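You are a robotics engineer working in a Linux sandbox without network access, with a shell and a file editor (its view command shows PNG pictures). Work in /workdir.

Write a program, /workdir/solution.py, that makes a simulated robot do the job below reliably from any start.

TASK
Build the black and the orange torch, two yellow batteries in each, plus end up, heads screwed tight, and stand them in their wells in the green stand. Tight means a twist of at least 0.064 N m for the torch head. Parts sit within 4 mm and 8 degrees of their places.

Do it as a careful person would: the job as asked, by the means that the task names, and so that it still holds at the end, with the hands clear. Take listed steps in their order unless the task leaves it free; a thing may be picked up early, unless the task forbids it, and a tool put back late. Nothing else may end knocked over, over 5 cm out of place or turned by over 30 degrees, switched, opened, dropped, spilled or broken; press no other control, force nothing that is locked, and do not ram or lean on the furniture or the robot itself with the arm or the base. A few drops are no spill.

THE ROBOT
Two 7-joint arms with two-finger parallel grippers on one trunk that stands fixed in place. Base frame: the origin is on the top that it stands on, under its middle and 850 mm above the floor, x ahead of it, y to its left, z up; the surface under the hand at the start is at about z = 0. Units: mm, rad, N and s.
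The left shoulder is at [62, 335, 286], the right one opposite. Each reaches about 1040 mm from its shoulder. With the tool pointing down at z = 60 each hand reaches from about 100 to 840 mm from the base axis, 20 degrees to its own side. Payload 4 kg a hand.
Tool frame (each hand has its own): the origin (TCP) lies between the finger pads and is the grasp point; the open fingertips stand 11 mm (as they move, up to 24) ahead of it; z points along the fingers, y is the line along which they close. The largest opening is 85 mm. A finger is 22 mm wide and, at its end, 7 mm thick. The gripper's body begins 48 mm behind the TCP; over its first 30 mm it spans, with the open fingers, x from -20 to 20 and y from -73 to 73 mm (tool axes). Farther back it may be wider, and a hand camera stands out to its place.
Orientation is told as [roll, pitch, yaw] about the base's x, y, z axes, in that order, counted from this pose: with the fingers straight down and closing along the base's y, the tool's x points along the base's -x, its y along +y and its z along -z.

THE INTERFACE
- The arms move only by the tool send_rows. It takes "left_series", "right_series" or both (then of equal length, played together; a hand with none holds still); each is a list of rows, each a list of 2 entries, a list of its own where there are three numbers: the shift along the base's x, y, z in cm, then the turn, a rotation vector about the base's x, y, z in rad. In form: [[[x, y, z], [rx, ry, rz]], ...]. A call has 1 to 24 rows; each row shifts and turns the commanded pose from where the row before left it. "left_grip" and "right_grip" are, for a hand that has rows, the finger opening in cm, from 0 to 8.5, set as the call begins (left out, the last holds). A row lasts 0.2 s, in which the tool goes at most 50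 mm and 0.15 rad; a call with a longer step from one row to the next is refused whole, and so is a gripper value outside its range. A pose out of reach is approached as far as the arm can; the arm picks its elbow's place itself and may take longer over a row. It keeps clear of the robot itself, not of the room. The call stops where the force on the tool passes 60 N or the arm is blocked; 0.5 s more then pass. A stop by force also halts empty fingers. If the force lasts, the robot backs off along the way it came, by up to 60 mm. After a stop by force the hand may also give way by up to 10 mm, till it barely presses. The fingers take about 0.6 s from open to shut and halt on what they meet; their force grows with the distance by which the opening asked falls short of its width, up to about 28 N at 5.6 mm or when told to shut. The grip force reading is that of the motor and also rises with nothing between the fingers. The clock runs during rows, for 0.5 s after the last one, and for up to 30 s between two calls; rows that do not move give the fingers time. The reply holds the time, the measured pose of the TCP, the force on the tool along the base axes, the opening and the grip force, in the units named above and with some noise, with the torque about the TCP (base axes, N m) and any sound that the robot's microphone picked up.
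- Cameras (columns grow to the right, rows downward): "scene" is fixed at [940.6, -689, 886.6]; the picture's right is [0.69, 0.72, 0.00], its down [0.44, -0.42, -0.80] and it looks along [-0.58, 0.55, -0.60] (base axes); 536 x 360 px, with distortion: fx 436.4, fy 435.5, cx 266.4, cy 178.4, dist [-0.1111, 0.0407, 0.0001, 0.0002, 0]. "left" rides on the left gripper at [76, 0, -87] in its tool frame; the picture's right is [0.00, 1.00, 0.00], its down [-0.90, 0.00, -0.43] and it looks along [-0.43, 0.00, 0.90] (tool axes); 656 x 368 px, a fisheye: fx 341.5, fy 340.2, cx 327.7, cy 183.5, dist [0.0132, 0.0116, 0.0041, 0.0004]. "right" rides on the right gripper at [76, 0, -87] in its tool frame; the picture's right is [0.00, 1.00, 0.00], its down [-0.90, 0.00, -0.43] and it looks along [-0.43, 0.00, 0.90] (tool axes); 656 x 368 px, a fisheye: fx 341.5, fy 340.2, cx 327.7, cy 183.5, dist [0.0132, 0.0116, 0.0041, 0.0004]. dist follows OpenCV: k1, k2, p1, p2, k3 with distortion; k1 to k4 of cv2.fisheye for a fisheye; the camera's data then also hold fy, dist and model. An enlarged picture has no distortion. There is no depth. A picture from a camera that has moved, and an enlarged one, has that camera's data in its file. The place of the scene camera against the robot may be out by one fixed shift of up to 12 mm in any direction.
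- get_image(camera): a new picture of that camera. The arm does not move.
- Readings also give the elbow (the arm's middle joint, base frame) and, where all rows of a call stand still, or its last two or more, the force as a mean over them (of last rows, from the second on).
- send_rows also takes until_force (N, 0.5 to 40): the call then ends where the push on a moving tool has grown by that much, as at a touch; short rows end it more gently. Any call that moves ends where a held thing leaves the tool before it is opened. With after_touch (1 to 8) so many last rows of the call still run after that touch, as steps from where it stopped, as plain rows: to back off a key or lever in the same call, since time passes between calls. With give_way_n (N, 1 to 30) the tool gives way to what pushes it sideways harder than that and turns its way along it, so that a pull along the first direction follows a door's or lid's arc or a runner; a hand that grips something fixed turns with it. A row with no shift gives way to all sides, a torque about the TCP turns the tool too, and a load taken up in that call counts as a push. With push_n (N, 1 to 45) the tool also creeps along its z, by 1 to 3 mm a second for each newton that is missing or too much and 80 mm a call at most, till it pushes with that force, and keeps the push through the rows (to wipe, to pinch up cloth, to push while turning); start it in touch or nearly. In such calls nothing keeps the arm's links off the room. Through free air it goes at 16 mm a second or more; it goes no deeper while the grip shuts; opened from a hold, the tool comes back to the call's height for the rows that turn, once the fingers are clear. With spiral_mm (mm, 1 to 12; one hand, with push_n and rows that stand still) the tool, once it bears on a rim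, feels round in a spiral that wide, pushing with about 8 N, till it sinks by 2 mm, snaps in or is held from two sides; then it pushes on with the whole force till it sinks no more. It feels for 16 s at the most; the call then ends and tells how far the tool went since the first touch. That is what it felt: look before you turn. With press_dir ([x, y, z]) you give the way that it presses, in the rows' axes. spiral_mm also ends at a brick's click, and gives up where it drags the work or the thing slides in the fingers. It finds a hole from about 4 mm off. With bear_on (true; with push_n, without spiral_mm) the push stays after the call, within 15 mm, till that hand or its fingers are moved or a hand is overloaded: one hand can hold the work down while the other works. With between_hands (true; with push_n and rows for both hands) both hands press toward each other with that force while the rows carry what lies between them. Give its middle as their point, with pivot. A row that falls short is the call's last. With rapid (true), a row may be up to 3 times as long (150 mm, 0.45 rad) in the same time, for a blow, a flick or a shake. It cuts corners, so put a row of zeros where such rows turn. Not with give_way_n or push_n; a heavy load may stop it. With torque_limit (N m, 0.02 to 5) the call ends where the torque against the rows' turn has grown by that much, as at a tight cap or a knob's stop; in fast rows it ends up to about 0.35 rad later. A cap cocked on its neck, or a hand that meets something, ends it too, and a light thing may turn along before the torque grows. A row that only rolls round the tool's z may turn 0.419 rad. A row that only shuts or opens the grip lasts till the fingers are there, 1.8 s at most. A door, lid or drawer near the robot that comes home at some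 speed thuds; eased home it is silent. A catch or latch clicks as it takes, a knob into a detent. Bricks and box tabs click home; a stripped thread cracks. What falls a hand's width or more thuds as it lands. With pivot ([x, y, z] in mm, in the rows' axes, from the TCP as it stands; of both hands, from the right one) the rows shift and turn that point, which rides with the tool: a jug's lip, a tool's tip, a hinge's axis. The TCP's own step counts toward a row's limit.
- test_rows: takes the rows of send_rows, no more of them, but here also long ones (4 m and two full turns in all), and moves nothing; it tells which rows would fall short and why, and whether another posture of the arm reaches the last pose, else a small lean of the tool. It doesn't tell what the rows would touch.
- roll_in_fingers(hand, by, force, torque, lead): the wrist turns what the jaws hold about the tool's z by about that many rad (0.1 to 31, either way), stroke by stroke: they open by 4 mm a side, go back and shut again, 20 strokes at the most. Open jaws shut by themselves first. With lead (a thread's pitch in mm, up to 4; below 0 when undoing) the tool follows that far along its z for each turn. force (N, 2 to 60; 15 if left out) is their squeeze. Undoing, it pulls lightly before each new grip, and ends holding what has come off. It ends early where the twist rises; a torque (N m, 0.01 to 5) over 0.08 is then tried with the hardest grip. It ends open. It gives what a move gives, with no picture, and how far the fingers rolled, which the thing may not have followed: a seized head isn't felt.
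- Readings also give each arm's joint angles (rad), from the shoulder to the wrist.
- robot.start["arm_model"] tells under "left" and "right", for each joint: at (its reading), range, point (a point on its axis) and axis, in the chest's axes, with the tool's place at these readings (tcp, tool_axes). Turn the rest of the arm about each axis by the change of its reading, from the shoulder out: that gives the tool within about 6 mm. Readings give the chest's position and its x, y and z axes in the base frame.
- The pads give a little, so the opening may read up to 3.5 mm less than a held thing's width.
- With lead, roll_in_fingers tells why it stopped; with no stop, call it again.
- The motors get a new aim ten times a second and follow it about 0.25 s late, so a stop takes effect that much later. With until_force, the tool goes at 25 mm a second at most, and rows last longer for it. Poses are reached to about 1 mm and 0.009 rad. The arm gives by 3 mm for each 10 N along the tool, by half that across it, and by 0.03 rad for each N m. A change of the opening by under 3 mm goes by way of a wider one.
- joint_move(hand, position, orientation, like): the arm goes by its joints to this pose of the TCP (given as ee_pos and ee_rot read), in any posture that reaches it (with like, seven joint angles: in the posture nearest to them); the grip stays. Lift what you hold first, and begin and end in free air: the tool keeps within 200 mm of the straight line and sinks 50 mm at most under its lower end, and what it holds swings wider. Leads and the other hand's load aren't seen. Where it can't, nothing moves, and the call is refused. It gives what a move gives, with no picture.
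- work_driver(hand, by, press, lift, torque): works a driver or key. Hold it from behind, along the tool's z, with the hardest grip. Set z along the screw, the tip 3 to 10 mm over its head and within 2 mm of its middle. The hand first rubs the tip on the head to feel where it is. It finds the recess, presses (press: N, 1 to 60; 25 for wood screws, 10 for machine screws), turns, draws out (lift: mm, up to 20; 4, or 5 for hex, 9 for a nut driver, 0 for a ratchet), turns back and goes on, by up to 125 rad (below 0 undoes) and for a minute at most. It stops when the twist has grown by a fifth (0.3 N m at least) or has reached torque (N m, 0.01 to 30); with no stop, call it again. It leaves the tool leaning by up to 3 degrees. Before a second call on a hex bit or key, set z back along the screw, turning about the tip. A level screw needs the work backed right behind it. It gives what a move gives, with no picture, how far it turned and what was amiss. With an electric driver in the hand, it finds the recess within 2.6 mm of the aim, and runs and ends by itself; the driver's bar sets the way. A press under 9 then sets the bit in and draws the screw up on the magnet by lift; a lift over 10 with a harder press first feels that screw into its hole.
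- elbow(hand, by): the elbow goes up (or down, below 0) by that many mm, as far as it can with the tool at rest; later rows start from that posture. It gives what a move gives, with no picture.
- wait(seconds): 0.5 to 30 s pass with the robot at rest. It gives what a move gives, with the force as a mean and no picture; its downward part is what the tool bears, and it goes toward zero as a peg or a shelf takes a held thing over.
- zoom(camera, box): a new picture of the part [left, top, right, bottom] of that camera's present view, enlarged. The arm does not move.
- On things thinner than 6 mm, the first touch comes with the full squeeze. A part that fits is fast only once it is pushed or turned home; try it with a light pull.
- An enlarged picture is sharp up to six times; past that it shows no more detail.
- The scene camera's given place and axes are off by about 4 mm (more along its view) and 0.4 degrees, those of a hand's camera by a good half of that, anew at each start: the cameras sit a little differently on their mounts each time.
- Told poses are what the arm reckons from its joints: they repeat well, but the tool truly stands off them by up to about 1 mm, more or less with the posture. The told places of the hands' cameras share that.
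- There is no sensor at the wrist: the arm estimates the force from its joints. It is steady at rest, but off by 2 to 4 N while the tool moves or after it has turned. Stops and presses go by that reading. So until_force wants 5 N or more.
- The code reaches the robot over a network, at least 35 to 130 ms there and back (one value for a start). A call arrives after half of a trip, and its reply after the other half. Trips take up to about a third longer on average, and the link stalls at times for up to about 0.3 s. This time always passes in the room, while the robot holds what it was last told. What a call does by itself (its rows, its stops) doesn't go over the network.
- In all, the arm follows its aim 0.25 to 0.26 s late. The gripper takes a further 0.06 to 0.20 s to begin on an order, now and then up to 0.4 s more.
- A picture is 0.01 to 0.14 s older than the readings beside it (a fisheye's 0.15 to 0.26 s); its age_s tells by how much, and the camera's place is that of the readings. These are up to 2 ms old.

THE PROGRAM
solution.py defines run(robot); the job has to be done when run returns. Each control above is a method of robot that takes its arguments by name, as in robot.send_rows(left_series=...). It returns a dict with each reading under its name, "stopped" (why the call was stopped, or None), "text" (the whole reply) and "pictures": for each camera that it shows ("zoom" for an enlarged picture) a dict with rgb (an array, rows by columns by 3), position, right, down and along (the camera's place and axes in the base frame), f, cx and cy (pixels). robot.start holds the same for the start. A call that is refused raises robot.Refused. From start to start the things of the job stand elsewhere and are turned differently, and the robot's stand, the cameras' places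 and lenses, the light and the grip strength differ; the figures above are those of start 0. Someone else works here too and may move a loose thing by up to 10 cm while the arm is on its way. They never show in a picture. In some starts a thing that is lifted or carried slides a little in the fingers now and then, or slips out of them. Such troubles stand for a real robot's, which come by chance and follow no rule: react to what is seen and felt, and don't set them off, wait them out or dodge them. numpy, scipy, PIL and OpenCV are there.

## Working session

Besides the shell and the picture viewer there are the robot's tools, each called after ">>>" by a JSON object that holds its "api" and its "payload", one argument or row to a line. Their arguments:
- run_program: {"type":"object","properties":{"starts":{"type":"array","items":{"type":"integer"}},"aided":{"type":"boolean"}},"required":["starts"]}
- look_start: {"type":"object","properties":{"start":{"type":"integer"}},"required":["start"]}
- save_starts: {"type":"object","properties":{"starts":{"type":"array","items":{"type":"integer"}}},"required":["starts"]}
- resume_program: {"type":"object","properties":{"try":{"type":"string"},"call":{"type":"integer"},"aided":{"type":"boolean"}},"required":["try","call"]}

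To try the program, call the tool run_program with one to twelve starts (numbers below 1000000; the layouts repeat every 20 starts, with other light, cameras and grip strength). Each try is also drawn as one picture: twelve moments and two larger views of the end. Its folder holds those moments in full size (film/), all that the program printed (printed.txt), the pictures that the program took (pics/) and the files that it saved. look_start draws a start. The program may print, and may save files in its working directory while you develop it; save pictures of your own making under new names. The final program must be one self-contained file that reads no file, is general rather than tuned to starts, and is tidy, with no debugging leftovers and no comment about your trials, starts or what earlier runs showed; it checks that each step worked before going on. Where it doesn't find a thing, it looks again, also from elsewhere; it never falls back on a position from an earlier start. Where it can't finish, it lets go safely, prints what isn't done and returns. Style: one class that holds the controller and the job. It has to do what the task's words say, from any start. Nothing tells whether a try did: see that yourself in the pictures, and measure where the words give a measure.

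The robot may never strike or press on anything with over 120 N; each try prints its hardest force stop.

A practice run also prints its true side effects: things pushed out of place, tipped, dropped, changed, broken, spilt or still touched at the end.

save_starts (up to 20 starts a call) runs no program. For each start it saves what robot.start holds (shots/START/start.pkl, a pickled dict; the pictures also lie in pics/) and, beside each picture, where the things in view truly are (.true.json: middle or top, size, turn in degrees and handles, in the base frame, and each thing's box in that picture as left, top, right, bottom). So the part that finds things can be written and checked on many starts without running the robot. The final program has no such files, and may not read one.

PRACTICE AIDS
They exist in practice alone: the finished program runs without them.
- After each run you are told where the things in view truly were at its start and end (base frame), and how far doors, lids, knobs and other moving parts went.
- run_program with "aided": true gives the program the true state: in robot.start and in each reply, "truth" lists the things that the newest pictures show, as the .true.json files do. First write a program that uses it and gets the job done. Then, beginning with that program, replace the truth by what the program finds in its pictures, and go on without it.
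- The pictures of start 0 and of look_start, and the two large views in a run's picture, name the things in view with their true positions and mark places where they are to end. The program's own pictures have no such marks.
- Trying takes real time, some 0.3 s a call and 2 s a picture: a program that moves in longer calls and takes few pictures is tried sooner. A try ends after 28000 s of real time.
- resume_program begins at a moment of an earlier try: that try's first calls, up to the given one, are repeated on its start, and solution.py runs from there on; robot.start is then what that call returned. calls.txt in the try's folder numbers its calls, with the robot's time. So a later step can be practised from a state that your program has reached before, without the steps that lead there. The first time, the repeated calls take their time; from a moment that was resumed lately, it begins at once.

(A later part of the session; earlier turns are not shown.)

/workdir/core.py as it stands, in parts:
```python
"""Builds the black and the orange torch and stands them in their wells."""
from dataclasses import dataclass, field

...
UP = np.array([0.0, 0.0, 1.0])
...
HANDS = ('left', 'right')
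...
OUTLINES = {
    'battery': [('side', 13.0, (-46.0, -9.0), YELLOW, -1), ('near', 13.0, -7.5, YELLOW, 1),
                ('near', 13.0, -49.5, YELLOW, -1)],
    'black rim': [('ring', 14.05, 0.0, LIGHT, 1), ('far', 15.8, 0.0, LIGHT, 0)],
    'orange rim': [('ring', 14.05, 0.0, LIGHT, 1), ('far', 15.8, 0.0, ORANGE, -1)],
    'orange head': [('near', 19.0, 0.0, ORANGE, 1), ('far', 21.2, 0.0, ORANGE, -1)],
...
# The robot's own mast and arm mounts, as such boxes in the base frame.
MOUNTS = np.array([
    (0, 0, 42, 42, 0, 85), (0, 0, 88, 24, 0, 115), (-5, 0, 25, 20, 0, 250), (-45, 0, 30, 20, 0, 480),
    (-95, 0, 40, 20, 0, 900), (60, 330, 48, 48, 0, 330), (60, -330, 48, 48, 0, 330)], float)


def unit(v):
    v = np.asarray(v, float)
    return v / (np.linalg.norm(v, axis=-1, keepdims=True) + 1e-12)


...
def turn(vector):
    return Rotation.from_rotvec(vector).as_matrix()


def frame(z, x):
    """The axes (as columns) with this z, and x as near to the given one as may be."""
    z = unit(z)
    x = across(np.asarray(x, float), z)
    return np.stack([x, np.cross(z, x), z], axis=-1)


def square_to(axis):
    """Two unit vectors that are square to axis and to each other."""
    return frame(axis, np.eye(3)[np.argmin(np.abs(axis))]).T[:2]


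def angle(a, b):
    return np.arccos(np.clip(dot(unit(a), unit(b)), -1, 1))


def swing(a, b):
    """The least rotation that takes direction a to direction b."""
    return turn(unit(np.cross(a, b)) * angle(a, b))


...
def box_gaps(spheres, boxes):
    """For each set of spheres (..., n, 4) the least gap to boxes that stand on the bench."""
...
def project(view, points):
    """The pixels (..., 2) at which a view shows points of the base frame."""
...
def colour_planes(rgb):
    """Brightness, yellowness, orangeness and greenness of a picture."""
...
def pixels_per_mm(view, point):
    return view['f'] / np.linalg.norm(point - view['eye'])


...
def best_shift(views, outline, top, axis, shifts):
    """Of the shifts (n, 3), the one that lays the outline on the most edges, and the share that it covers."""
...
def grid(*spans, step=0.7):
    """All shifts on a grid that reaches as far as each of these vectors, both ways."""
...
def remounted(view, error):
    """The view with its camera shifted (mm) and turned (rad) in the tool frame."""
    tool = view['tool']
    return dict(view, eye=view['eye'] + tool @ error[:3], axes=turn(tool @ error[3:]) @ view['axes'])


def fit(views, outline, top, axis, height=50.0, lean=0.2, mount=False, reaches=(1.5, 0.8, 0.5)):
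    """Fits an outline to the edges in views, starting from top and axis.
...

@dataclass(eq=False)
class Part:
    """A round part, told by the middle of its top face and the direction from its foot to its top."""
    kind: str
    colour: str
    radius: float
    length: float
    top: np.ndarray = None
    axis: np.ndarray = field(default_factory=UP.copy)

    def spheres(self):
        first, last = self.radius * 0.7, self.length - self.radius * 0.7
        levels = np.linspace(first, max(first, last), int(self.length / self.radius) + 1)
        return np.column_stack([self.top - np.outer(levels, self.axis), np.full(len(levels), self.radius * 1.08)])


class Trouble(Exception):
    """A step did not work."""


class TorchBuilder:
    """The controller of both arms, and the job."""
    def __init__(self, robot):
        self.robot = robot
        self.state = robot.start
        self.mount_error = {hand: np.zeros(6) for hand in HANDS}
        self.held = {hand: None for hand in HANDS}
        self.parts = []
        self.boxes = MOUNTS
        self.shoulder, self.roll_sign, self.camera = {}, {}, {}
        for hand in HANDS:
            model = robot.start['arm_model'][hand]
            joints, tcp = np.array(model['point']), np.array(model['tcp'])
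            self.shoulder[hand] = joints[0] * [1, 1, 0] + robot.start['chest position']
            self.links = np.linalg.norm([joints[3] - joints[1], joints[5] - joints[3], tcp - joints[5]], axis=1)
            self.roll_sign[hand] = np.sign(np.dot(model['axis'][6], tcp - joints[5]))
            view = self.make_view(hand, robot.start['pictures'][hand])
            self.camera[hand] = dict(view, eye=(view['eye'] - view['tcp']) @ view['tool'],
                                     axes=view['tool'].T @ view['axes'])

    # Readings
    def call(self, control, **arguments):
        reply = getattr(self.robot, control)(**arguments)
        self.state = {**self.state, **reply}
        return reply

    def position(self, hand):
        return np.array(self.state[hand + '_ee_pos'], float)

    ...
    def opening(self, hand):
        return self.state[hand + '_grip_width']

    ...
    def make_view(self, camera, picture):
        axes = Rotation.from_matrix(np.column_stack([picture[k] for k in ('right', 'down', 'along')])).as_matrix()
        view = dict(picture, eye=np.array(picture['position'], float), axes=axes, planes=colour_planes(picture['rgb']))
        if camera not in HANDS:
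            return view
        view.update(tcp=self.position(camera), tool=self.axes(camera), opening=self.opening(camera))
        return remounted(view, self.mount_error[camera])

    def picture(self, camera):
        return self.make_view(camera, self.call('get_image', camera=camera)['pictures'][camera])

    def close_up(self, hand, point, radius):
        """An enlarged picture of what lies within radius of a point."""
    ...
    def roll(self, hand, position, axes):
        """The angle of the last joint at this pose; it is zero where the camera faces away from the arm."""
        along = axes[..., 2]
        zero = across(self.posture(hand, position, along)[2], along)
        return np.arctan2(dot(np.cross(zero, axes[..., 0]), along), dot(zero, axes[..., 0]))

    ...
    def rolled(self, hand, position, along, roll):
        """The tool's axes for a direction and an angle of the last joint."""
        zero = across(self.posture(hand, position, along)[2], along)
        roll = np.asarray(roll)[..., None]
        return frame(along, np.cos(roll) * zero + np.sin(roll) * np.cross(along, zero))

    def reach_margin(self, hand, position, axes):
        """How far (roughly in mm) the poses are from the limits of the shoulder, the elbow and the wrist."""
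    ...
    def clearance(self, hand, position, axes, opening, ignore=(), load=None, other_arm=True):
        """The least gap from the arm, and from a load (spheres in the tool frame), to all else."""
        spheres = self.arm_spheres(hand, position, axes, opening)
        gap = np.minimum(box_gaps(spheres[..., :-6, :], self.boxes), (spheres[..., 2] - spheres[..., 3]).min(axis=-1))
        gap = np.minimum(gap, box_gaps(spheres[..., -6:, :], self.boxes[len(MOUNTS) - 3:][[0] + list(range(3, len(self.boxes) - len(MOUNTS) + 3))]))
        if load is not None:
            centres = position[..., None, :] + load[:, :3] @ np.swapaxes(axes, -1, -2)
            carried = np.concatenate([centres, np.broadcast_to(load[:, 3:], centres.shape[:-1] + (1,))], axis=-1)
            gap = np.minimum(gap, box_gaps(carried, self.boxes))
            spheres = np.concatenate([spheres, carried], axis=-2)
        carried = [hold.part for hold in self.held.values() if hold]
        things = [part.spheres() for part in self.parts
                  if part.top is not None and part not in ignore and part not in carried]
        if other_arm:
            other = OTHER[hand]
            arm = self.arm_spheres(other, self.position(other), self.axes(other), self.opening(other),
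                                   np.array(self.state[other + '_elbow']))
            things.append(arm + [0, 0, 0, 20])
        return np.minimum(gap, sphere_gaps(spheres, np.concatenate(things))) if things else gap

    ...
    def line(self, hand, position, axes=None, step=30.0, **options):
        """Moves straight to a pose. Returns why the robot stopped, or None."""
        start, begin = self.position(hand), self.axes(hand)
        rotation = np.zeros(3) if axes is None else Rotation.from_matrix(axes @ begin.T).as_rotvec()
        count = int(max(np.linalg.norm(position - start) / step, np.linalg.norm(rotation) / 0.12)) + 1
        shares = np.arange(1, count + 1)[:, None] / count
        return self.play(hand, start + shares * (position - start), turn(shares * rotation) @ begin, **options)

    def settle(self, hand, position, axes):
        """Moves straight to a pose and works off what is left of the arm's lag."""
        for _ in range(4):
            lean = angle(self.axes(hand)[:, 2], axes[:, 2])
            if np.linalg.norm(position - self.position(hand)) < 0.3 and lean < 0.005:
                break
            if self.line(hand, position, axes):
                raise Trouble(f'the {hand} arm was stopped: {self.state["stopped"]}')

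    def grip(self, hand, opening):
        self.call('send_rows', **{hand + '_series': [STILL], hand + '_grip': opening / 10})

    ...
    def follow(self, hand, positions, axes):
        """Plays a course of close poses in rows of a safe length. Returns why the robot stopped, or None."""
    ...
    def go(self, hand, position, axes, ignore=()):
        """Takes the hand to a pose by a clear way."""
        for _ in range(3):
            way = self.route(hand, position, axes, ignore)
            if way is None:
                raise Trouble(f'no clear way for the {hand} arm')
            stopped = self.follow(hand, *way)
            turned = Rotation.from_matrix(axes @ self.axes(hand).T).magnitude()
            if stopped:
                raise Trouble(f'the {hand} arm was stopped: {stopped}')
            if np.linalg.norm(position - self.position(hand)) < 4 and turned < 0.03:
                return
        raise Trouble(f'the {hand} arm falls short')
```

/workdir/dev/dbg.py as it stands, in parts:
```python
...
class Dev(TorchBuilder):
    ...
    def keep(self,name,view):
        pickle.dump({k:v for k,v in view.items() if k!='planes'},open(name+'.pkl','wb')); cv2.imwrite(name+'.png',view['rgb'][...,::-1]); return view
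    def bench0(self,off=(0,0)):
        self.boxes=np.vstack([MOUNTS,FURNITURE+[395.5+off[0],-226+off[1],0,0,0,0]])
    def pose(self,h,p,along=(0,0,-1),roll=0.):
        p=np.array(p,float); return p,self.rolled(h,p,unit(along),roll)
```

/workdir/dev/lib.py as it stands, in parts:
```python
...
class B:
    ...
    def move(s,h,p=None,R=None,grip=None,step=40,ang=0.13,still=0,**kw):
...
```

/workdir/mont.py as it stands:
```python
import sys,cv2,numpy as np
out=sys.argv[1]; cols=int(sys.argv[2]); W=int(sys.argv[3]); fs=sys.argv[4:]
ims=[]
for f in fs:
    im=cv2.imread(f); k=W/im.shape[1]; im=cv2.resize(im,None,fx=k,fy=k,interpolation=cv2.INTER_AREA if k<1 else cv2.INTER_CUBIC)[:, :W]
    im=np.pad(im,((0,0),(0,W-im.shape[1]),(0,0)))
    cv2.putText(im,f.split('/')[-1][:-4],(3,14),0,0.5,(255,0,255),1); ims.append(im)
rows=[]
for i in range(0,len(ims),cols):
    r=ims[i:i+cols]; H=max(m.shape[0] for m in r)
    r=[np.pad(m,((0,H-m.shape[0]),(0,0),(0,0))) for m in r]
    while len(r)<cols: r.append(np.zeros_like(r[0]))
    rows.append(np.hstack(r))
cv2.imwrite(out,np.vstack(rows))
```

```bash
cd /workdir; d=runs/006_start0; cut -c1-220 $d/printed.txt | head -62; python3 mont.py v/a.png 4 420 $d/b1_?.png $d/b2_?.png
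```

```text
#1 send l t1.2 n3 p[289.3, 90.0, 347.7] F[0.7, -0.2, 0.4] M[0.13, 0.21, 0.0] w85.1 g0.2  
#2 send r t2.8 n5 p[290.4, -177.3, 362.0] F[-0.5, 0.3, 1.2] M[0.09, -0.02, -0.04] w85.1 g0.0  
#3 send r t8.1 n24 p[294.7, -323.2, 326.5] F[-3.6, 1.5, -0.5] M[-0.3, -0.46, 0.23] w85.1 g0.2  
#4 send r t12.3 n18 p[298.1, -430.5, 300.9] F[-1.7, 0.7, 0.2] M[-0.14, -0.16, -0.1] w85.1 g0.0  
#5 send l t17.6 n24 p[325.8, 185.1, 343.3] F[0.0, -3.1, 2.7] M[0.44, -0.09, -0.15] w85.1 g0.0  
#6 send l t21.4 n16 p[350.2, 248.4, 340.4] F[0.5, -0.4, 1.1] M[0.02, 0.07, -0.1] w85.1 g0.2  
#8 send l t22.6 n3 p[345.3, 257.2, 266.1] F[1.0, -1.6, 4.0] M[0.23, 0.0, -0.09] w85.1 g0.0  
#10 send l t25.9 n13 p[346.2, 256.8, 267.5] F[0.4, -0.7, 2.6] M[0.32, 0.02, -0.03] w85.1 g0.1  
#12 send l t29.2 n13 p[345.1, 256.8, 267.6] F[2.2, -1.1, 2.3] M[0.09, 0.27, 0.0] w85.1 g0.1  
#14 send l t30.4 n3 p[349.5, 247.9, 340.9] F[1.3, -1.1, 1.2] M[0.34, 0.05, -0.05] w85.1 g0.1  
[[340.9 262.5 222.5]
 [340.9 263.9 222.7]
 [343.7 267.4 222.9]
 [347.9 265.3 222.3]
 [346.5 264.6 222.4]]
cal left [344.23 264.42 221.99] [ 0.0651 -0.1195  0.9907] 0.7703703703703704 [ 1.0596e+00  3.5098e+00 -4.3878e+00 -5.0000e-04  5.3000e-03 -7.0000e-04]
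#16 send l t32.0 n1 p[350.3, 248.2, 341.2] F[1.2, -0.6, 1.4] M[0.25, 0.04, -0.01] w50.5 g0.2 {'left_grip': 5.0} 
#17 send l t37.1 n23 p[492.9, 227.8, 119.9] F[-0.4, -0.2, 1.2] M[-0.03, -0.07, -0.09] w50.5 g0.1  
look b1_a [495.06 229.25  49.98] [-1.e-04  1.e-04  1.e+00] 0.76 0.69
#19 send l t38.2 n2 p[495.3, 229.7, 89.4] F[-0.5, -1.5, 2.6] M[0.3, -0.22, -0.15] w50.5 g0.1  
#20 send l t39.0 n1 p[494.9, 229.4, 88.7] F[0.2, -1.9, 2.2] M[0.33, -0.14, -0.16] w50.5 g0.1  
#21 send l t39.7 n1 p[495.0, 229.3, 88.9] F[-0.4, -1.5, 2.4] M[0.32, -0.16, -0.17] w50.5 g0.1  
#22 send l t40.5 n1 p[494.6, 229.3, 89.7] F[0.0, -1.6, 1.9] M[0.28, -0.04, -0.12] w50.5 g0.1  
#23 send l t41.4 n2 p[495.2, 229.1, 53.3] F[-0.1, -1.8, 1.4] M[0.34, -0.1, -0.18] w50.5 g0.0  
#24 send l t42.4 n1 p[495.0, 229.2, 54.8] F[-0.3, -1.6, 0.7] M[0.3, -0.13, -0.2] w50.5 g0.0  
#25 send l t43.1 n1 p[495.8, 229.9, 53.5] F[0.2, -1.8, 1.4] M[0.35, -0.06, -0.22] w50.5 g0.0  
#26 send l t43.9 n1 p[494.9, 229.1, 53.5] F[0.5, -1.2, 1.5] M[0.2, 0.04, -0.19] w50.5 g0.0  
#27 send l t45.5 n1 p[494.9, 229.3, 53.8] F[0.6, -1.3, 1.4] M[0.16, -0.03, -0.18] w25.7 g27.7 {'left_grip': 0.0} 
#28 send l t46.7 n3 p[495.5, 228.3, 134.8] F[0.7, -1.2, 1.3] M[0.14, 0.02, -0.15] w25.7 g27.4  
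look b1_b [496.7  230.14 129.84] [-0.0077  0.0277  0.9996] 0.84 0.91
#30 send l t48.8 n7 p[350.1, 253.1, 319.7] F[0.8, -0.5, 0.3] M[0.13, 0.07, -0.19] w25.7 g27.5  
look b1_c [351.53 255.91 317.05] [ 0.0578 -0.0946  0.9938] 0.89 0.93
in hand [2.36 1.76 2.88] [ 0.028 -0.004 -1.   ]
#32 send l t50.0 n2 p[346.7, 254.7, 280.7] F[0.7, -0.6, 1.7] M[0.1, 0.0, -0.26] w25.7 g27.5  
#33 send l t50.7 n1 p[346.8, 255.0, 280.3] F[0.4, -1.5, 1.7] M[0.13, -0.09, -0.24] w25.7 g27.9  
#34 send l t51.5 n1 p[346.6, 255.0, 280.0] F[0.4, -1.4, 1.5] M[0.12, -0.08, -0.22] w25.7 g27.6  
#36 send l t53.5 n7 p[344.4, 258.5, 246.7] F[-0.4, 0.3, 0.8] M[-0.09, -0.17, 0.19] w25.7 g27.6 {'until_force': 6} 
None
#38 send l t54.6 n1 p[343.8, 259.1, 246.6] F[-0.2, 0.5, -0.6] M[0.0, -0.16, 0.18] w39.6 g0.1 {'left_grip': 4.0} 
#39 wait l t56.1 n0 p[343.8, 259.1, 246.6] F[-0.2, 0.4, -0.6] M[-0.01, -0.15, 0.18] w39.6 g0.1 {'seconds': 1} 
#39 wait r t56.1 n0 p[298.3, -430.3, 300.6] F[-3.3, -0.4, 0.1] M[0.07, -0.38, 0.15] w85.1 g0.1 {'seconds': 1} 
#40 send l t57.3 n3 p[350.3, 248.1, 333.3] F[-0.8, -0.6, -2.0] M[0.14, -0.02, -0.13] w39.6 g0.1  
#42 send l t58.4 n1 p[350.4, 248.3, 333.1] F[-0.9, -0.6, -1.7] M[0.09, -0.05, -0.1] w49.5 g0.2 {'left_grip': 5.0} 
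#43 send l t63.3 n18 p[71.6, -133.0, 121.1] F[0.6, -0.9, -0.9] M[0.27, 0.13, -0.04] w49.5 g0.1  
look b2_a [  73.62 -133.37   49.94] [ 2.e-04 -1.e-04  1.e+00] 0.73 0.88
#45 send l t64.3 n2 p[73.7, -133.6, 87.7] F[-0.2, -0.6, 0.8] M[0.08, -0.08, 0.03] w49.5 g0.1  
#46 send l t65.9 n1 p[73.5, -133.1, 89.6] F[-0.4, -0.8, 0.5] M[0.03, -0.06, 0.03] w49.5 g0.1  
#47 send l t66.7 n1 p[73.4, -133.4, 88.2] F[-0.5, -0.2, 1.2] M[-0.11, -0.06, 0.04] w49.5 g0.0  
#48 send l t67.4 n1 p[73.4, -133.4, 89.5] F[-1.0, -0.3, 0.6] M[-0.06, -0.14, 0.04] w49.5 g0.0  
#49 send l t68.4 n2 p[73.7, -133.9, 53.4] F[-0.1, 0.1, 3.0] M[0.0, 0.04, 0.13] w49.5 g0.0  
#50 send l t69.1 n1 p[73.8, -133.4, 54.4] F[0.2, -0.5, 2.3] M[0.06, 0.0, 0.06] w49.5 g0.0  
#51 send l t69.9 n1 p[73.6, -133.4, 52.9] F[0.5, -0.3, 2.5] M[0.03, -0.03, 0.05] w49.5 g0.1  
#52 send l t70.6 n1 p[73.5, -133.2, 54.5] F[0.6, -0.5, 1.2] M[0.13, -0.01, 0.04] w49.5 g0.0  
#53 send l t72.3 n1 p[73.4, -133.5, 54.8] F[0.4, -0.4, 1.6] M[0.1, -0.01, 0.03] w25.7 g27.1 {'left_grip': 0.0} 
#54 send l t73.4 n3 p[74.1, -133.0, 134.3] F[1.0, -0.5, -0.3] M[0.05, 0.15, 0.08] w25.7 g27.6  
look b2_b [  74.72 -132.26  128.76] [ 0.0235 -0.0109  0.9997] 0.73 0.91
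#56 send l t76.9 n18 p[274.0, 146.6, 269.7] F[0.5, 0.4, -0.4] M[0.19, 0.04, 0.12] w0.0 g20.5  stopped in row 14 (left hand): the held thing left the tool; the commanded pose is now the measured one
    >> ['stopped in row 14 (left hand): the held thing left the tool; the commanded pose is now the measured one']
Traceback (most recent call last):
```

View /workdir/v/a.png

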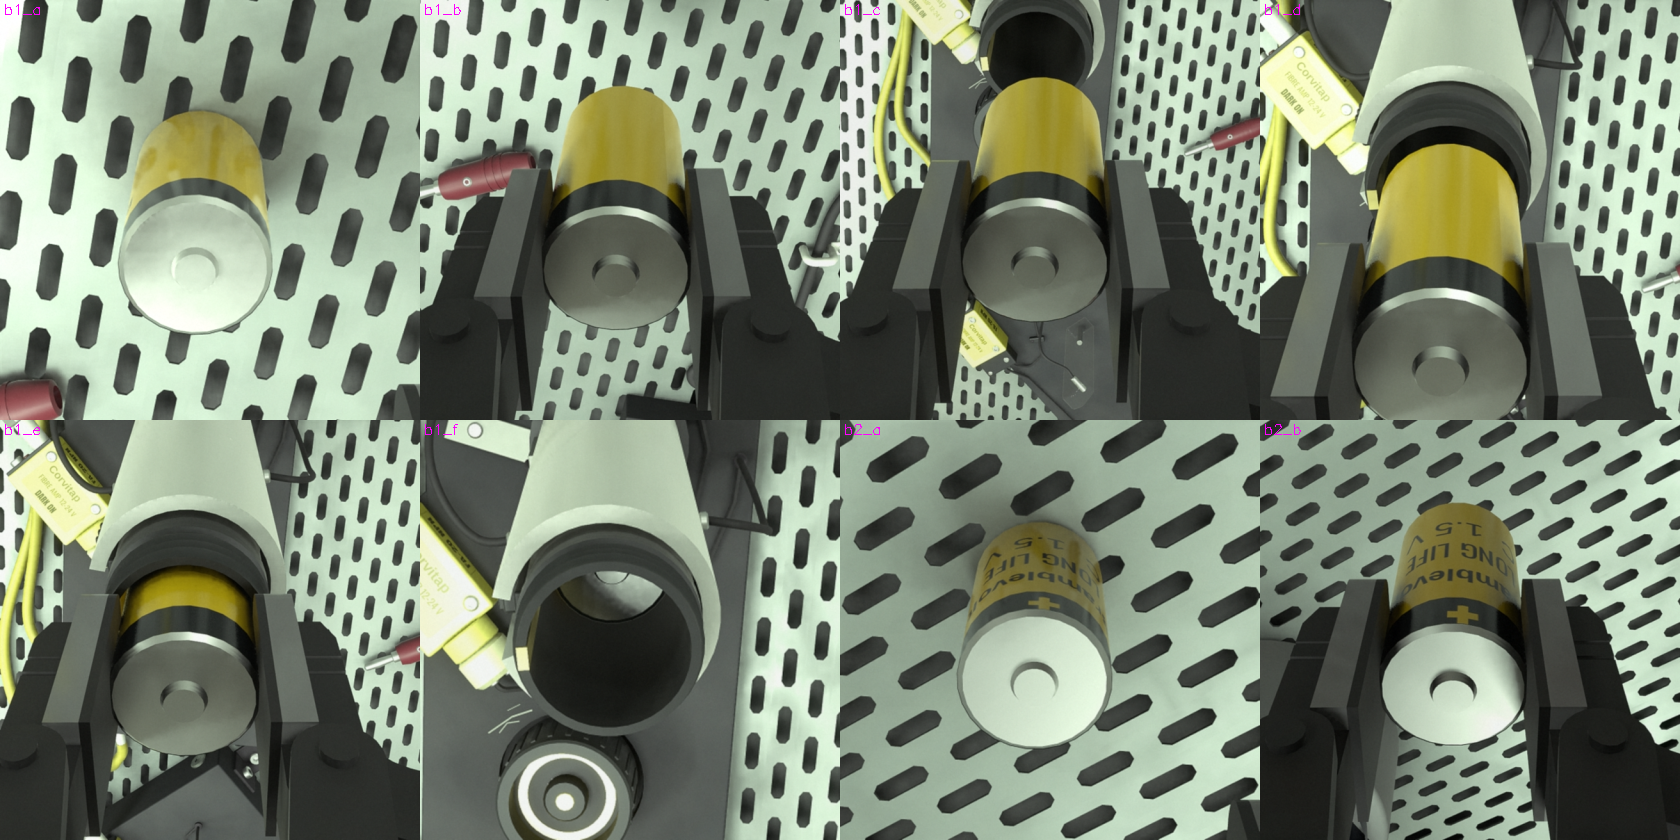

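```bash
cd /workdir; python3 - <<'E'
import pickle,glob,numpy as np
from scipy.spatial.transform import Rotation as Rot
np.set_printoptions(suppress=True,precision=2,linewidth=150)
for f in sorted(glob.glob('runs/006_start0/*.pkl')):
    v=pickle.load(open(f,'rb')); M=np.column_stack([v['right'],v['down'],v['along']])
    print(f[-11:],(v['position']-v['tcp'])@v['tool'], 'base resid',v['position']-v['tcp']-v['tool']@[76,0,-87],(v['tool'].T@M)[:,2].round(4)*1000,(v['tool'].T@M)[:,0].round(4)*1000,v['tool'][:,0])
for f in sorted(glob.glob('runs/004_start0/o[bh]_r*.pkl'))[::2]:
    v=pickle.load(open(f,'rb'))
    print(f[-14:],(v['position']-v['tcp'])@v['R'],v['position']-v['tcp']-v['R']@[76,0,-87],v['R'][:,0])
E
```

```text
t0/b1_a.pkl [ 76.42   1.71 -85.99] base resid [ 1.6   0.76 -1.  ] [-432.2   -0.4  901.7] [  -2.4 1000.    -0.8] [-0.2   0.98 -0.  ]
t0/b1_b.pkl [ 76.59   1.31 -85.25] base resid [ 1.16  0.84 -1.75] [-432.4    0.2  901.7] [  -1.1 1000.    -0.9] [-0.2   0.98  0.  ]
t0/b1_c.pkl [ 76.3    1.33 -85.7 ] base resid [ 1.23  0.54 -1.33] [-431.4    0.3  902.1] [   0.2 1000.    -0.2] [-0.06  0.99  0.13]
t0/b1_d.pkl [ 76.31   1.33 -85.46] base resid [ 1.2   0.62 -1.55] [-432.3    1.3  901.8] [  -0.8 1000.1   -1.8] [-0.06  0.99  0.15]
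t0/b1_e.pkl [ 76.22   1.47 -85.59] base resid [ 1.36  0.52 -1.45] [-432.4    0.6  901.7] [  -1.8 1000.    -1.5] [-0.06  0.99  0.15]
t0/b1_f.pkl [ 76.55   1.26 -85.33] base resid [ 1.12  0.86 -1.64] [-431.4    0.4  902.2] [ -0.5 999.9  -0.7] [-0.05  0.99  0.15]
t0/b2_a.pkl [ 76.16  -1.37 -85.7 ] base resid [ 0.84  1.1  -1.29] [-427.3    0.2  904.1] [  -0.7 1000.    -0.7] [ 0.86 -0.52 -0.  ]
t0/b2_b.pkl [ 76.35  -1.42 -85.65] base resid [ 1.03  1.03 -1.35] [-427.5    1.4  904. ] [  -1.2 1000.1   -2.1] [ 0.86 -0.52  0.  ]
_left_0.pkl [ 75.49   1.55 -85.75] base resid [ 1.52  0.39 -1.32] [-432.1    0.7  901.9] [  -2.6 1000.    -2. ] [-0.44  0.89  0.14]
_left_1.pkl [ 75.93   1.41 -85.81] base resid [ 1.22  0.69 -1.21] [-432.     0.5  901.8] [  -1.1 1000.    -1. ] [-0.43  0.89  0.14]
_left_2.pkl [ 76.88   0.02 -85.45] base resid [ 0.71  0.52 -1.55] [-429.4    0.1  903.2] [  -2.3 1000.    -1.3] [ 0.91  0.41 -0.02]
_left_3.pkl [ 75.51  -1.46 -85.72] base resid [ 1.08  1.16 -1.22] [-428.3   -1.2  903.6] [  -1.3 1000.     0.7] [ 0.38 -0.92 -0.14]
_left_4.pkl [ 75.4   -1.36 -85.72] base resid [ 0.95  1.22 -1.21] [-428.    -2.2  903.8] [  -1.1 1000.1    1.8] [ 0.38 -0.92 -0.14]
ob_r_0_110.pkl [ 75.87  -0.47 -86.45] [ 0.13 -0.47 -0.55] [-1. -0.  0.]
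ob_r_1_110.pkl [ 76.43   0.45 -86.42] [-0.48 -0.4  -0.58] [-0.07 -1.    0.  ]
ob_r_2_110.pkl [ 75.67   0.54 -85.93] [-0.63 -0.04 -1.07] [ 0.59 -0.81 -0.  ]
ob_r_3_110.pkl [ 76.13   0.93 -86.21] [-0.67 -0.66 -0.8 ] [ 0.59 -0.8   0.  ]
oh_r_0_120.pkl [ 75.59   0.95 -86.33] [-0.85 -0.58 -0.68] [ 0.85 -0.53  0.  ]
oh_r_1_120.pkl [ 75.69   0.93 -86.49] [-0.74 -0.63 -0.52] [ 0.85 -0.52  0.01]
oh_r_2_120.pkl [ 76.37   0.53 -86.25] [-0.56 -0.33 -0.75] [-0.07 -1.    0.  ]
oh_r_3_120.pkl [ 76.23  -0.7  -86.75] [-0.23 -0.7  -0.25] [-1.  0. -0.]
```

```bash
cd /workdir
python3 - <<'E'
s=open('core.py').read()
def rep(a,b,n=1):
    global s
    assert s.count(a)>=1,a
    s=s.replace(a,b) if n==0 else s.replace(a,b,n)
rep('''MOUNTS = np.array([
    (0, 0, 42, 42, 0, 85), (0, 0, 88, 24, 0, 115), (-5, 0, 25, 20, 0, 250), (-45, 0, 30, 20, 0, 480),
    (-95, 0, 40, 20, 0, 900), (60, 330, 48, 48, 0, 330), (60, -330, 48, 48, 0, 330)], float)
''','''MAST = np.array([(0, 0, 38, 38, 0, 85), (0, 0, 88, 24, 0, 115), (-5, 0, 25, 20, 0, 250), (-45, 0, 30, 20, 0, 480),
                 (-95, 0, 40, 20, 0, 900)], float)
MOUNTS = np.array([(60, 330, 44, 44, 0, 330), (60, -330, 44, 44, 0, 330)], float)
''')
rep("self.boxes = MOUNTS\n","self.boxes = MAST\n")
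rep('''            view = self.make_view(hand, robot.start['pictures'][hand])
            self.camera[hand] = dict(view, eye=(view['eye'] - view['tcp']) @ view['tool'],
                                     axes=view['tool'].T @ view['axes'])
''','''            view, tool = self.make_view(None, robot.start['pictures'][hand]), self.axes(hand)
            self.camera[hand] = dict(view, eye=(view['eye'] - self.position(hand)) @ tool, axes=tool.T @ view['axes'])
''')
rep("        self.mount_error = {hand: np.zeros(6) for hand in HANDS}\n","")
rep('''        axes = Rotation.from_matrix(np.column_stack([picture[k] for k in ('right', 'down', 'along')])).as_matrix()
        view = dict(picture, eye=np.array(picture['position'], float), axes=axes, planes=colour_planes(picture['rgb']))
        if camera not in HANDS:
            return view
        view.update(tcp=self.position(camera), tool=self.axes(camera), opening=self.opening(camera))
        return remounted(view, self.mount_error[camera])
''','''        """A picture with its camera's place; a hand's camera is placed from the TCP, on which it rides."""
        view = dict(picture, planes=colour_planes(picture['rgb']))
        if camera in HANDS:
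            tcp, tool, mount = self.position(camera), self.axes(camera), self.camera[camera]
            return dict(view, tcp=tcp, tool=tool, opening=self.opening(camera), eye=tcp + tool @ mount['eye'],
                        axes=tool @ mount['axes'])
        axes = Rotation.from_matrix(np.column_stack([picture[k] for k in ('right', 'down', 'along')])).as_matrix()
        return dict(view, eye=np.array(picture['position'], float), axes=axes)
''')
a=s.index("        gap = np.minimum(box_gaps(spheres[..., :-6, :], self.boxes)"); b=s.index("        if load is not None:")
s=s[:a]+'''        gap = np.min([box_gaps(spheres, self.boxes), box_gaps(spheres[..., :-6, :], MOUNTS),
                      (spheres[..., 2] - spheres[..., 3]).min(axis=-1)], axis=0)
'''+s[b:]
a=s.index("    def settle("); b=s.index("    def grip(")
s=s[:a]+'''    def move(self, hand, position, axes=None, step=30.0):
        """Moves straight to a pose, which nothing should hinder."""
        self.expect_free(hand, self.line(hand, position, axes, step))

    def expect_free(self, hand, stopped):
        self.check_hold(hand)
        if stopped:
            raise Trouble(f'the {hand} arm was stopped: {stopped}')

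    def settle(self, hand, position, axes, along):
        """Moves straight to a pose and works off what is left of the error across a direction."""
        self.move(hand, position, axes)
        for _ in range(3):
            miss = position - self.position(hand)
            miss -= along * (miss @ along)
            if np.linalg.norm(miss) < 0.35 and angle(self.axes(hand)[:, 2], axes[:, 2]) < 0.007:
                break
            self.move(hand, self.position(hand) + 0.7 * miss, axes)

'''+s[b:]
rep('''            stopped = self.follow(hand, *way)
            turned = Rotation.from_matrix(axes @ self.axes(hand).T).magnitude()
            if stopped:
                raise Trouble(f'the {hand} arm was stopped: {stopped}')
''','''            self.expect_free(hand, self.follow(hand, *way))
            turned = Rotation.from_matrix(axes @ self.axes(hand).T).magnitude()
''')
rep('''class Trouble(Exception):
    """A step did not work."""
''','''@dataclass
class Hold:
    """How a part sits in a hand: its top and axis in the tool frame."""
    part: Part
    top: np.ndarray
    axis: np.ndarray

    def spheres(self):
        return replace(self.part, top=self.top, axis=self.axis).spheres()

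    def tool_poses(self, top, axis, first, count=24):
        """Tool poses all round the axis that bring the part to top and axis; at the first, y is square to `first`."""
        local = frame(self.axis, np.cross([0.0, 1.0, 0.0], self.axis))
        turns = turn(np.outer(np.arange(count) * 2 * np.pi / count, axis))
        axes = turns @ frame(axis, first) @ local.T
        return top - axes @ self.top, axes


class Trouble(Exception):
    """A step did not work."""
''')
rep("import dataclass, field","import dataclass, field, replace")
s+='''
    def check_hold(self, hand):
        """Raises if what the hand held has left it."""
        hold = self.held[hand]
        if hold and self.opening(hand) < 2 * hold.part.radius - 8:
            self.held[hand] = None
            raise Trouble(f'the {hold.part.colour} {hold.part.kind} slipped from the {hand} hand')
'''
open('core.py','w').write(s)
E
sed -i 's/np.vstack(\[MOUNTS,FURNITURE/np.vstack([MAST,FURNITURE/' dev/dbg.py
cat > dev/ex.py <<'E'
def calib(b,h,name,top,axis,rolls):
    views=[]
    for i,(r,d) in enumerate(rolls):
        b.go(h,*b.pose(h,top+axis*d,-axis,r)); views.append(b.keep(f'cal_{h}_{i}',b.close_up(h,top,30)))
    tops=[top+best_shift([v],OUTLINES[name],top,axis,grid(*(8*square_to(axis))))[0] for v in views]
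    def res(x):
        o=[]
        for v,t in zip(views,tops):
            o+=list((project(remounted(v,x[3:]),x[:3])-project(v,t))/pixels_per_mm(v,t)/.15)
        return o+list(x[3:]/[2.5,2.5,2.5,.004,.004,.004])+[(x[2]-top[2])/1]
    x=least_squares(res,np.r_[top,np.zeros(6)]).x
    views=[remounted(v,x[3:]) for v in views]
    t,a,s,e=fit(views,OUTLINES[name],x[:3],axis,height=1,mount=True)
    e=e+x[3:]; b.camera[h]=remounted(dict(b.camera[h],tool=np.eye(3)),e); print('cal',h,t.round(2),a.round(4),s,e.round(4),b.camera[h]['eye']); return t,a
def look(b,h,name,top,axis,tag,rad=30,**kw):
    v=b.keep(tag,b.close_up(h,top-axis*kw.pop('dz',0),rad)); sh,sc=best_shift([v],OUTLINES[name],top,axis,grid(*(8*square_to(axis))))
    t,a,s,_=fit([v],OUTLINES[name],top+sh,axis,**kw); print('look',tag,t.round(2),a.round(4),round(sc,2),round(s,2)); return t,a
def battery(b,h,xy,rim,ax,tag,roll):
    top=np.array([*xy,50.]); b.grip(h,50)
    b.go(h,*b.pose(h,top+[0,0,70],roll=roll))
    top,_=look(b,h,'battery',top,UP,tag+'_a',36,dz=20,height=.3,lean=.001)
    p,R=b.pose(h,top,roll=roll); b.settle(h,p+[0,0,35],R,UP); b.move(h,p,R); b.grip(h,0); b.line(h,p+[0,0,80])
    b.go(h,*b.pose(h,rim+ax*100,-ax,-2.0))
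    R=b.axes(h); t,a=look(b,h,'battery',b.position(h),-R[:,2],tag+'_c',36,dz=20)
    lt,la=(t-b.position(h))@R,a@R; print('in hand',lt.round(2),la.round(3))
    R=swing(a,ax)@R; at=lambda d: rim+ax*d-R@lt
    b.settle(h,at(56),R,ax)
    print(b.line(h,at(26),R,step=5,until_force=6))
    b.grip(h,40); b.line(h,at(80)); b.line(h,at(80)-R[:,0]*70); b.keep(tag+'_f',b.close_up(h,rim,25))
E
cat > dev/e5.py <<'E'
def run(robot):
    b=Dev(robot); b.bench0()
    for h in HANDS: b.line(h,b.position(h)*[0,1,1]+[290,0,0])
    calib(b,'right','orange rim',np.array([287,-124,122.]),UP,[(-2.4,120),(-2.4,45),(-0.8,45),(0.8,45),(0.8,120)])
    b.go('right',*b.pose('right',[300,-430,300],roll=1.0))
    rim,ax=calib(b,'left','black rim',np.array([342.3,262.5,222.4]),unit([.07,-.12,.99]),[(-2.4,120),(-2.4,45),(-0.8,45),(0.8,45),(0.8,120)])
    p,R=b.pose('left',rim+ax*80,-ax,-2.0); b.go('left',p-R[:,0]*70,R); b.keep('b0_f',b.close_up('left',rim,25))
    battery(b,'left',[493,229],rim,ax,'b1',-2.0)
    battery(b,'left',[71,-133],rim,ax,'b2',-1.0)
    b.go('left',*b.pose('left',[380,520,330],roll=0))
    # black head
    h='right'; top=np.array([323,177,66.]); b.grip(h,65)
    rs=np.linspace(-2.6,2.6,27); P=np.tile(top+[0,0,-4],(27,1)); Rs=b.rolled(h,P,np.tile(-UP,(27,1)),rs)
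    print(np.c_[rs,b.clearance(h,P,Rs,60),b.reach_margin(h,P,Rs)].round(1).T)
    R=Rs[np.argmax(b.clearance(h,P+[0,0,40],Rs,60))]
    b.go(h,top+[0,0,70],R)
    top,_=look(b,h,'black socket',top,UP,'h_a',32,dz=8,height=1,lean=.001)
    b.settle(h,top+[0,0,30],R,UP); b.move(h,top-[0,0,4],R); b.grip(h,0); b.move(h,top+[0,0,100])
    b.keep('h_b',b.close_up(h,b.position(h)+R[:,2]*10,36))
    M=np.array([310,-20,330.]); d=unit([0,1,0])
    Rr=frame(d,[-1,0,0]); Rl=frame(-d,[0,0,1])
    print(b.reach_margin('right',M-d*11,Rr),b.reach_margin('left',M+d*13,Rl),b.reach_margin('left',M+d*90,Rl),b.roll('right',M-d*11,Rr),b.roll('left',M+d*13,Rl))
    b.go(h,M-d*11,Rr); b.keep('h_c',b.close_up(h,b.position(h)+Rr[:,2]*10,36))
    b.grip('left',65)
    b.go('left',M+d*160+[30,0,0],Rl); b.move('left',M+d*75,Rl)
    t,a=look(b,'left','black head',M+d*15,d,'h_d',36,dz=8)
    Rl=frame(-a,[0,0,1]); b.settle('left',t+a*30,Rl,a); b.move('left',t-a*1,Rl); b.grip('left',0); b.keep('h_e',b.close_up('left',t,40)); b.img=b.keep('h_scene',b.picture('scene'))
    b.grip('right',65); b.move('right',b.position('right')-d*70)
    b.go('right',*b.pose('right',[300,-430,300],roll=1.0))
    h='left'; b.go(h,*b.pose(h,rim+ax*100,-ax,-2.0))
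    R=b.axes(h); t,a=look(b,h,'black head',b.position(h),-R[:,2],'h_f',36,dz=10)
    lt,la=(t-b.position(h))@R,a@R; print('in hand',lt.round(2),la.round(3))
    R=swing(a,ax)@R; at=lambda d: rim+ax*d-R@lt
    b.settle(h,at(38),R,ax); b.keep('h_g',b.close_up(h,rim,40))
    print(b.line(h,at(15),R,step=2,until_force=6)); print('height',(b.position(h)+b.axes(h)@lt-rim)@ax); b.keep('h_h',b.close_up(h,rim,40))
    b.call('wait',seconds=1)
E
cat > mk2.sh <<'E'
cat core.py dev/dbg.py dev/ex.py dev/$1.py > solution.py
E
sh mk2.sh e5
```

```text
(no output)
```

>>> {"api": "run_program", "payload": {
  "starts": [20],
  "aided": true
}}

```text
start 20: the program ran to its end; ended at 144 s after 102 calls; force stops 0; side effects: barrel/cap is still touched; picture: runs/007_start20/film.png
truly, at the start (base frame, mm): torch barrel middle [338.0, 270.0, 162.0], turned -81.0 degrees; long life battery middle [493.0, 229.0, 25.0], turned -31.0 degrees; long life battery middle [284.0, -174.0, 25.0], turned -2.0 degrees; torch barrel middle [287.0, -124.0, 61.0], turned -67.0 degrees; long life battery middle [71.0, -133.0, 25.0], turned 52.0 degrees; long life battery middle [157.0, 161.0, 25.0], turned 106.0 degrees; torch head middle [323.0, 177.0, 51.0], turned -90.0 degrees; torch head middle [207.0, -97.0, 15.0], turned -87.0 degrees; black torch switch middle [320.0, 265.0, 181.0], slid to -0.0 (shut 0.0, open 7.0); torch head middle [500.0, -308.0, 135.0], turned -82.0 degrees; torch head middle [500.0, -373.0, 135.0], turned -102.0 degrees; blue torch switch middle [481.0, -310.0, 87.0], slid to 0.0 (shut 0.0, open 7.0); optical fibre middle [372.0, 274.0, 97.0]; optical fibre middle [350.0, 48.0, 60.0]; torch middle [499.0, -308.0, 69.0], turned -82.0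 degrees; red torch switch middle [481.0, -369.0, 87.0], slid to 0.0 (shut 0.0, open 7.0)
truly, at the end (base frame, mm): torch barrel middle [338.0, 270.0, 162.0], turned -81.0 degrees; long life battery middle [338.0, 271.0, 145.0], turned -40.0 degrees; long life battery middle [284.0, -174.0, 25.0], turned -2.0 degrees; torch barrel middle [287.0, -124.0, 61.0], turned -67.0 degrees; long life battery middle [341.0, 265.0, 194.0], turned 174.0 degrees; long life battery middle [157.0, 161.0, 25.0], turned 106.0 degrees; torch head middle [344.0, 262.0, 238.0], turned 46.0 degrees; torch head middle [207.0, -97.0, 15.0], turned -87.0 degrees; black torch switch middle [321.0, 264.0, 181.0], slid to -0.0 (shut 0.0, open 7.0); optical fibre middle [372.0, 274.0, 97.0]; optical fibre middle [309.0, 309.0, 106.0]; sprung fixture plate middle [324.0, 245.0, 57.0], slid to -0.0 (shut 0.0, open 4.0); torch head middle [500.0, -438.0, 135.0], turned -87.0 degrees; torch head middle [500.0, -373.0, 135.0], turned -102.0 degrees; limit switch roller lever middle [293.0, 115.0, 26.0], turned to -0.0 degrees (shut 0.0, open 9.0); tester contact slider middle [230.0, -477.0, 40.0], slid to 30.0 (shut 0.0, open 30.0)
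truly, parts that move: black torch switch slides from 0 (shut) to 7 (open) mm: -0 at the start, -0 to -0 on the way, -0 at the end; blue torch switch slides from 0 (shut) to 7 (open) mm: 0 at the start, 0 to 0 on the way, 0 at the end; red torch switch slides from 0 (shut) to 7 (open) mm: 0 at the start, 0 to 0 on the way, 0 at the end; sprung fixture plate slides from 0 (shut) to 4 (open) mm: -0 at the start, -0 to 0.2 on the way, -0 at the end; limit switch roller lever turns from 0 (shut) to 9 (open) degrees: -0 at the start, -0 to -0 on the way, -0 at the end; orange torch switch slides from 0 (shut) to 7 (open) mm: 0 at the start, 0 to 0 on the way, 0 at the end; tester contact slider slides from 0 (shut) to 30 (open) mm: 30 at the start, 30 to 30 on the way, 30 at the end; green torch switch slides from 0 (shut) to 7 (open) mm: 0 at the start, 0 to 0 on the way, 0 at the end
3389665096054 1.65877860350916 3.050501962251512
#80 send r t111.9 n22 p[309.9, -30.9, 329.8] F[-2.6, 0.1, -3.3] M[0.81, -0.03, -0.75] w42.9 g26.9  
#82 send l t113.1 n1 p[380.1, 520.9, 330.3] F[0.5, 0.9, 1.1] M[0.02, 0.26, 0.05] w64.8 g0.0 {'left_grip': 6.5} 
#83 send l t118.0 n21 p[339.9, 140.5, 330.8] F[2.2, 1.5, 1.9] M[0.28, 0.19, -0.26] w64.8 g0.0  
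#84 send l t119.4 n4 p[309.4, 54.2, 329.4] F[2.5, 1.8, 1.1] M[0.13, 0.02, -0.25] w64.8 g0.1  
look h_d [310.04  -3.36 328.41] [-0.0051  0.9999 -0.0114] 0.98 0.97
#86 send l t120.4 n1 p[310.2, 26.5, 327.8] F[1.3, 1.6, 1.1] M[0.13, -0.04, -0.06] w64.8 g0.1  
#87 send l t121.3 n1 p[310.0, 26.5, 328.2] F[1.9, 0.6, 2.0] M[0.27, -0.08, -0.14] w64.8 g0.0  
#88 send l t122.2 n2 p[310.8, -3.9, 328.3] F[2.7, 1.7, 1.4] M[0.1, 0.0, -0.41] w64.8 g0.0  
#89 send l t124.2 n1 p[310.0, -3.6, 328.2] F[1.0, 1.9, 2.8] M[0.34, 0.05, -0.11] w42.9 g27.1 {'left_grip': 0.0} 
#92 send r t125.7 n1 p[309.8, -31.0, 329.4] F[-2.8, -0.2, -0.6] M[0.42, -0.01, -0.73] w65.5 g0.1 {'right_grip': 6.5} 
#93 send r t126.9 n3 p[309.3, -100.8, 329.7] F[-2.0, 2.3, -1.6] M[0.48, -0.04, -0.67] w65.5 g0.1  
#94 send r t131.3 n19 p[300.7, -430.3, 300.0] F[-5.1, 2.7, -2.7] M[-0.52, -0.62, 0.29] w65.5 g0.0  
#95 send l t136.9 n24 p[345.1, 217.1, 323.1] F[0.7, -0.1, 0.2] M[-0.04, 0.1, 0.2] w42.9 g25.9  
#96 send l t138.5 n5 p[349.8, 251.5, 322.5] F[-0.4, -1.0, 0.2] M[0.24, -0.04, 0.01] w42.9 g25.7  
look h_f [349.74 251.47 322.92] [ 0.0709 -0.1072  0.9917] 0.9 0.93
in hand [ 0.03 -0.09 -0.41] [ 0.01  -0.001 -1.   ]
#98 send l t139.9 n3 p[345.1, 259.9, 259.1] F[0.2, -0.5, 0.7] M[0.08, 0.08, -0.02] w42.9 g25.9  
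#100 send l t142.2 n12 p[345.6, 260.6, 251.4] F[0.6, 0.3, 2.0] M[-0.02, 0.12, 0.11] w42.9 g26.4 {'until_force': 6} stopped in row 8 (left hand): the force on the tool changed by as much as was asked; the commanded pose now lies on the row's line, as far along as the tool got
    >> ["stopped in row 8 (left hand): the force on the tool changed by as much as was asked; the commanded pose now lies on the row's line, as far along as the tool got"]
stopped in row 8 (left hand): the force on the tool changed by as much as was asked; the commanded pose now lies on the row's line, as far along as the tool got
height 29.786322137355775
#102 wait l t144.0 n0 p[345.6, 260.6, 251.4] F[0.6, -0.2, 2.7] M[-0.03, 0.11, 0.12] w42.9 g26.0 {'seconds': 1} 
#102 wait r t144.0 n0 p[300.6, -430.2, 299.8] F[-3.8, 1.4, -2.7] M[-0.3, -0.49, 0.21] w65.5 g0.0 {'seconds': 1}
```

```bash
cd /workdir; d=runs/007_start20; grep -v '^#' $d/printed.txt | cut -c1-200 | head -30; python3 mont.py v/a.png 5 340 $d/b?_f.png $d/h_[a-h].png $d/h_scene.png
```

```text
cal right [ 288.24 -123.24  121.86] [-0.0061 -0.0044  1.    ] 0.8185185185185185 [ 2.0402e+00  4.5800e-01 -1.3064e+00  1.3500e-02 -4.7000e-03 -1.0000e-04] [ 76.74020521   1.03076812 -87.70540371]
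cal left [342.43 263.99 222.37] [ 0.0717 -0.1183  0.9904] 0.9185185185185185 [-9.3410e-01 -1.9360e-01  1.4441e+00 -3.0000e-03  4.8000e-03 -1.0000e-03] [ 76.66598917  -0.13843814 -84.25586045]
look b1_a [492.6  230.01  49.96] [-1.e-04  2.e-04  1.e+00] 0.79 0.74
look b1_c [349.43 252.69 322.04] [ 0.0711 -0.0891  0.9935] 0.93 0.99
in hand [ 0.87 -0.05 -0.54] [ 0.03   0.002 -1.   ]
None
look b2_a [  72.27 -133.48   49.97] [ 2.e-04 -1.e-04  1.e+00] 0.73 0.73
look b2_c [349.04 254.81 318.93] [ 0.0676 -0.0911  0.9935] 0.76 1.0
in hand [ 1.82 -0.16  2.63] [ 0.029 -0.003 -1.   ]
None
[[ -2.6  -2.4  -2.2  -2.   -1.8  -1.6  -1.4  -1.2  -1.   -0.8  -0.6  -0.4
   -0.2   0.    0.2   0.4   0.6   0.8   1.    1.2   1.4   1.6   1.8   2.
    2.2   2.4   2.6]
 [ -3.   -1.9  -3.2  -3.9  -2.4  -0.5  -0.5 -10.6 -19.8 -20.7 -19.9 -35.8
  -34.9 -25.2 -19.6 -16.4 -10.1  -1.2  -3.8  -3.7  -1.5  -0.5  -0.5  -0.5
   -0.5  -0.5  -0.5]
 [125.7 125.7 125.7 125.7 125.7 125.7 125.7 125.7 125.7 125.7 125.7 125.7
  125.7 125.7 125.7 125.7 125.7 125.7 125.7 125.7 125.7 125.7 125.7 125.7
  125.7 125.7 125.7]]
look h_a [322.64 177.15  66.3 ] [-0.  0.  1.] 0.92 0.75
1.9743879704310814 3.2362715732021456 6.563389665096054 1.65877860350916 3.050501962251512
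look h_d [310.04  -3.36 328.41] [-0.0051  0.9999 -0.0114] 0.98 0.97
look h_f [349.74 251.47 322.92] [ 0.0709 -0.1072  0.9917] 0.9 0.93
in hand [ 0.03 -0.09 -0.41] [ 0.01  -0.001 -1.   ]
    >> ["stopped in row 8 (left hand): the force on the tool changed by as much as was asked; the commanded pose now lies on the row's line, as far along as the tool got"]
stopped in row 8 (left hand): the force on the tool changed by as much as was asked; the commanded pose now lies on the row's line, as far along as the tool got
height 29.786322137355775
```

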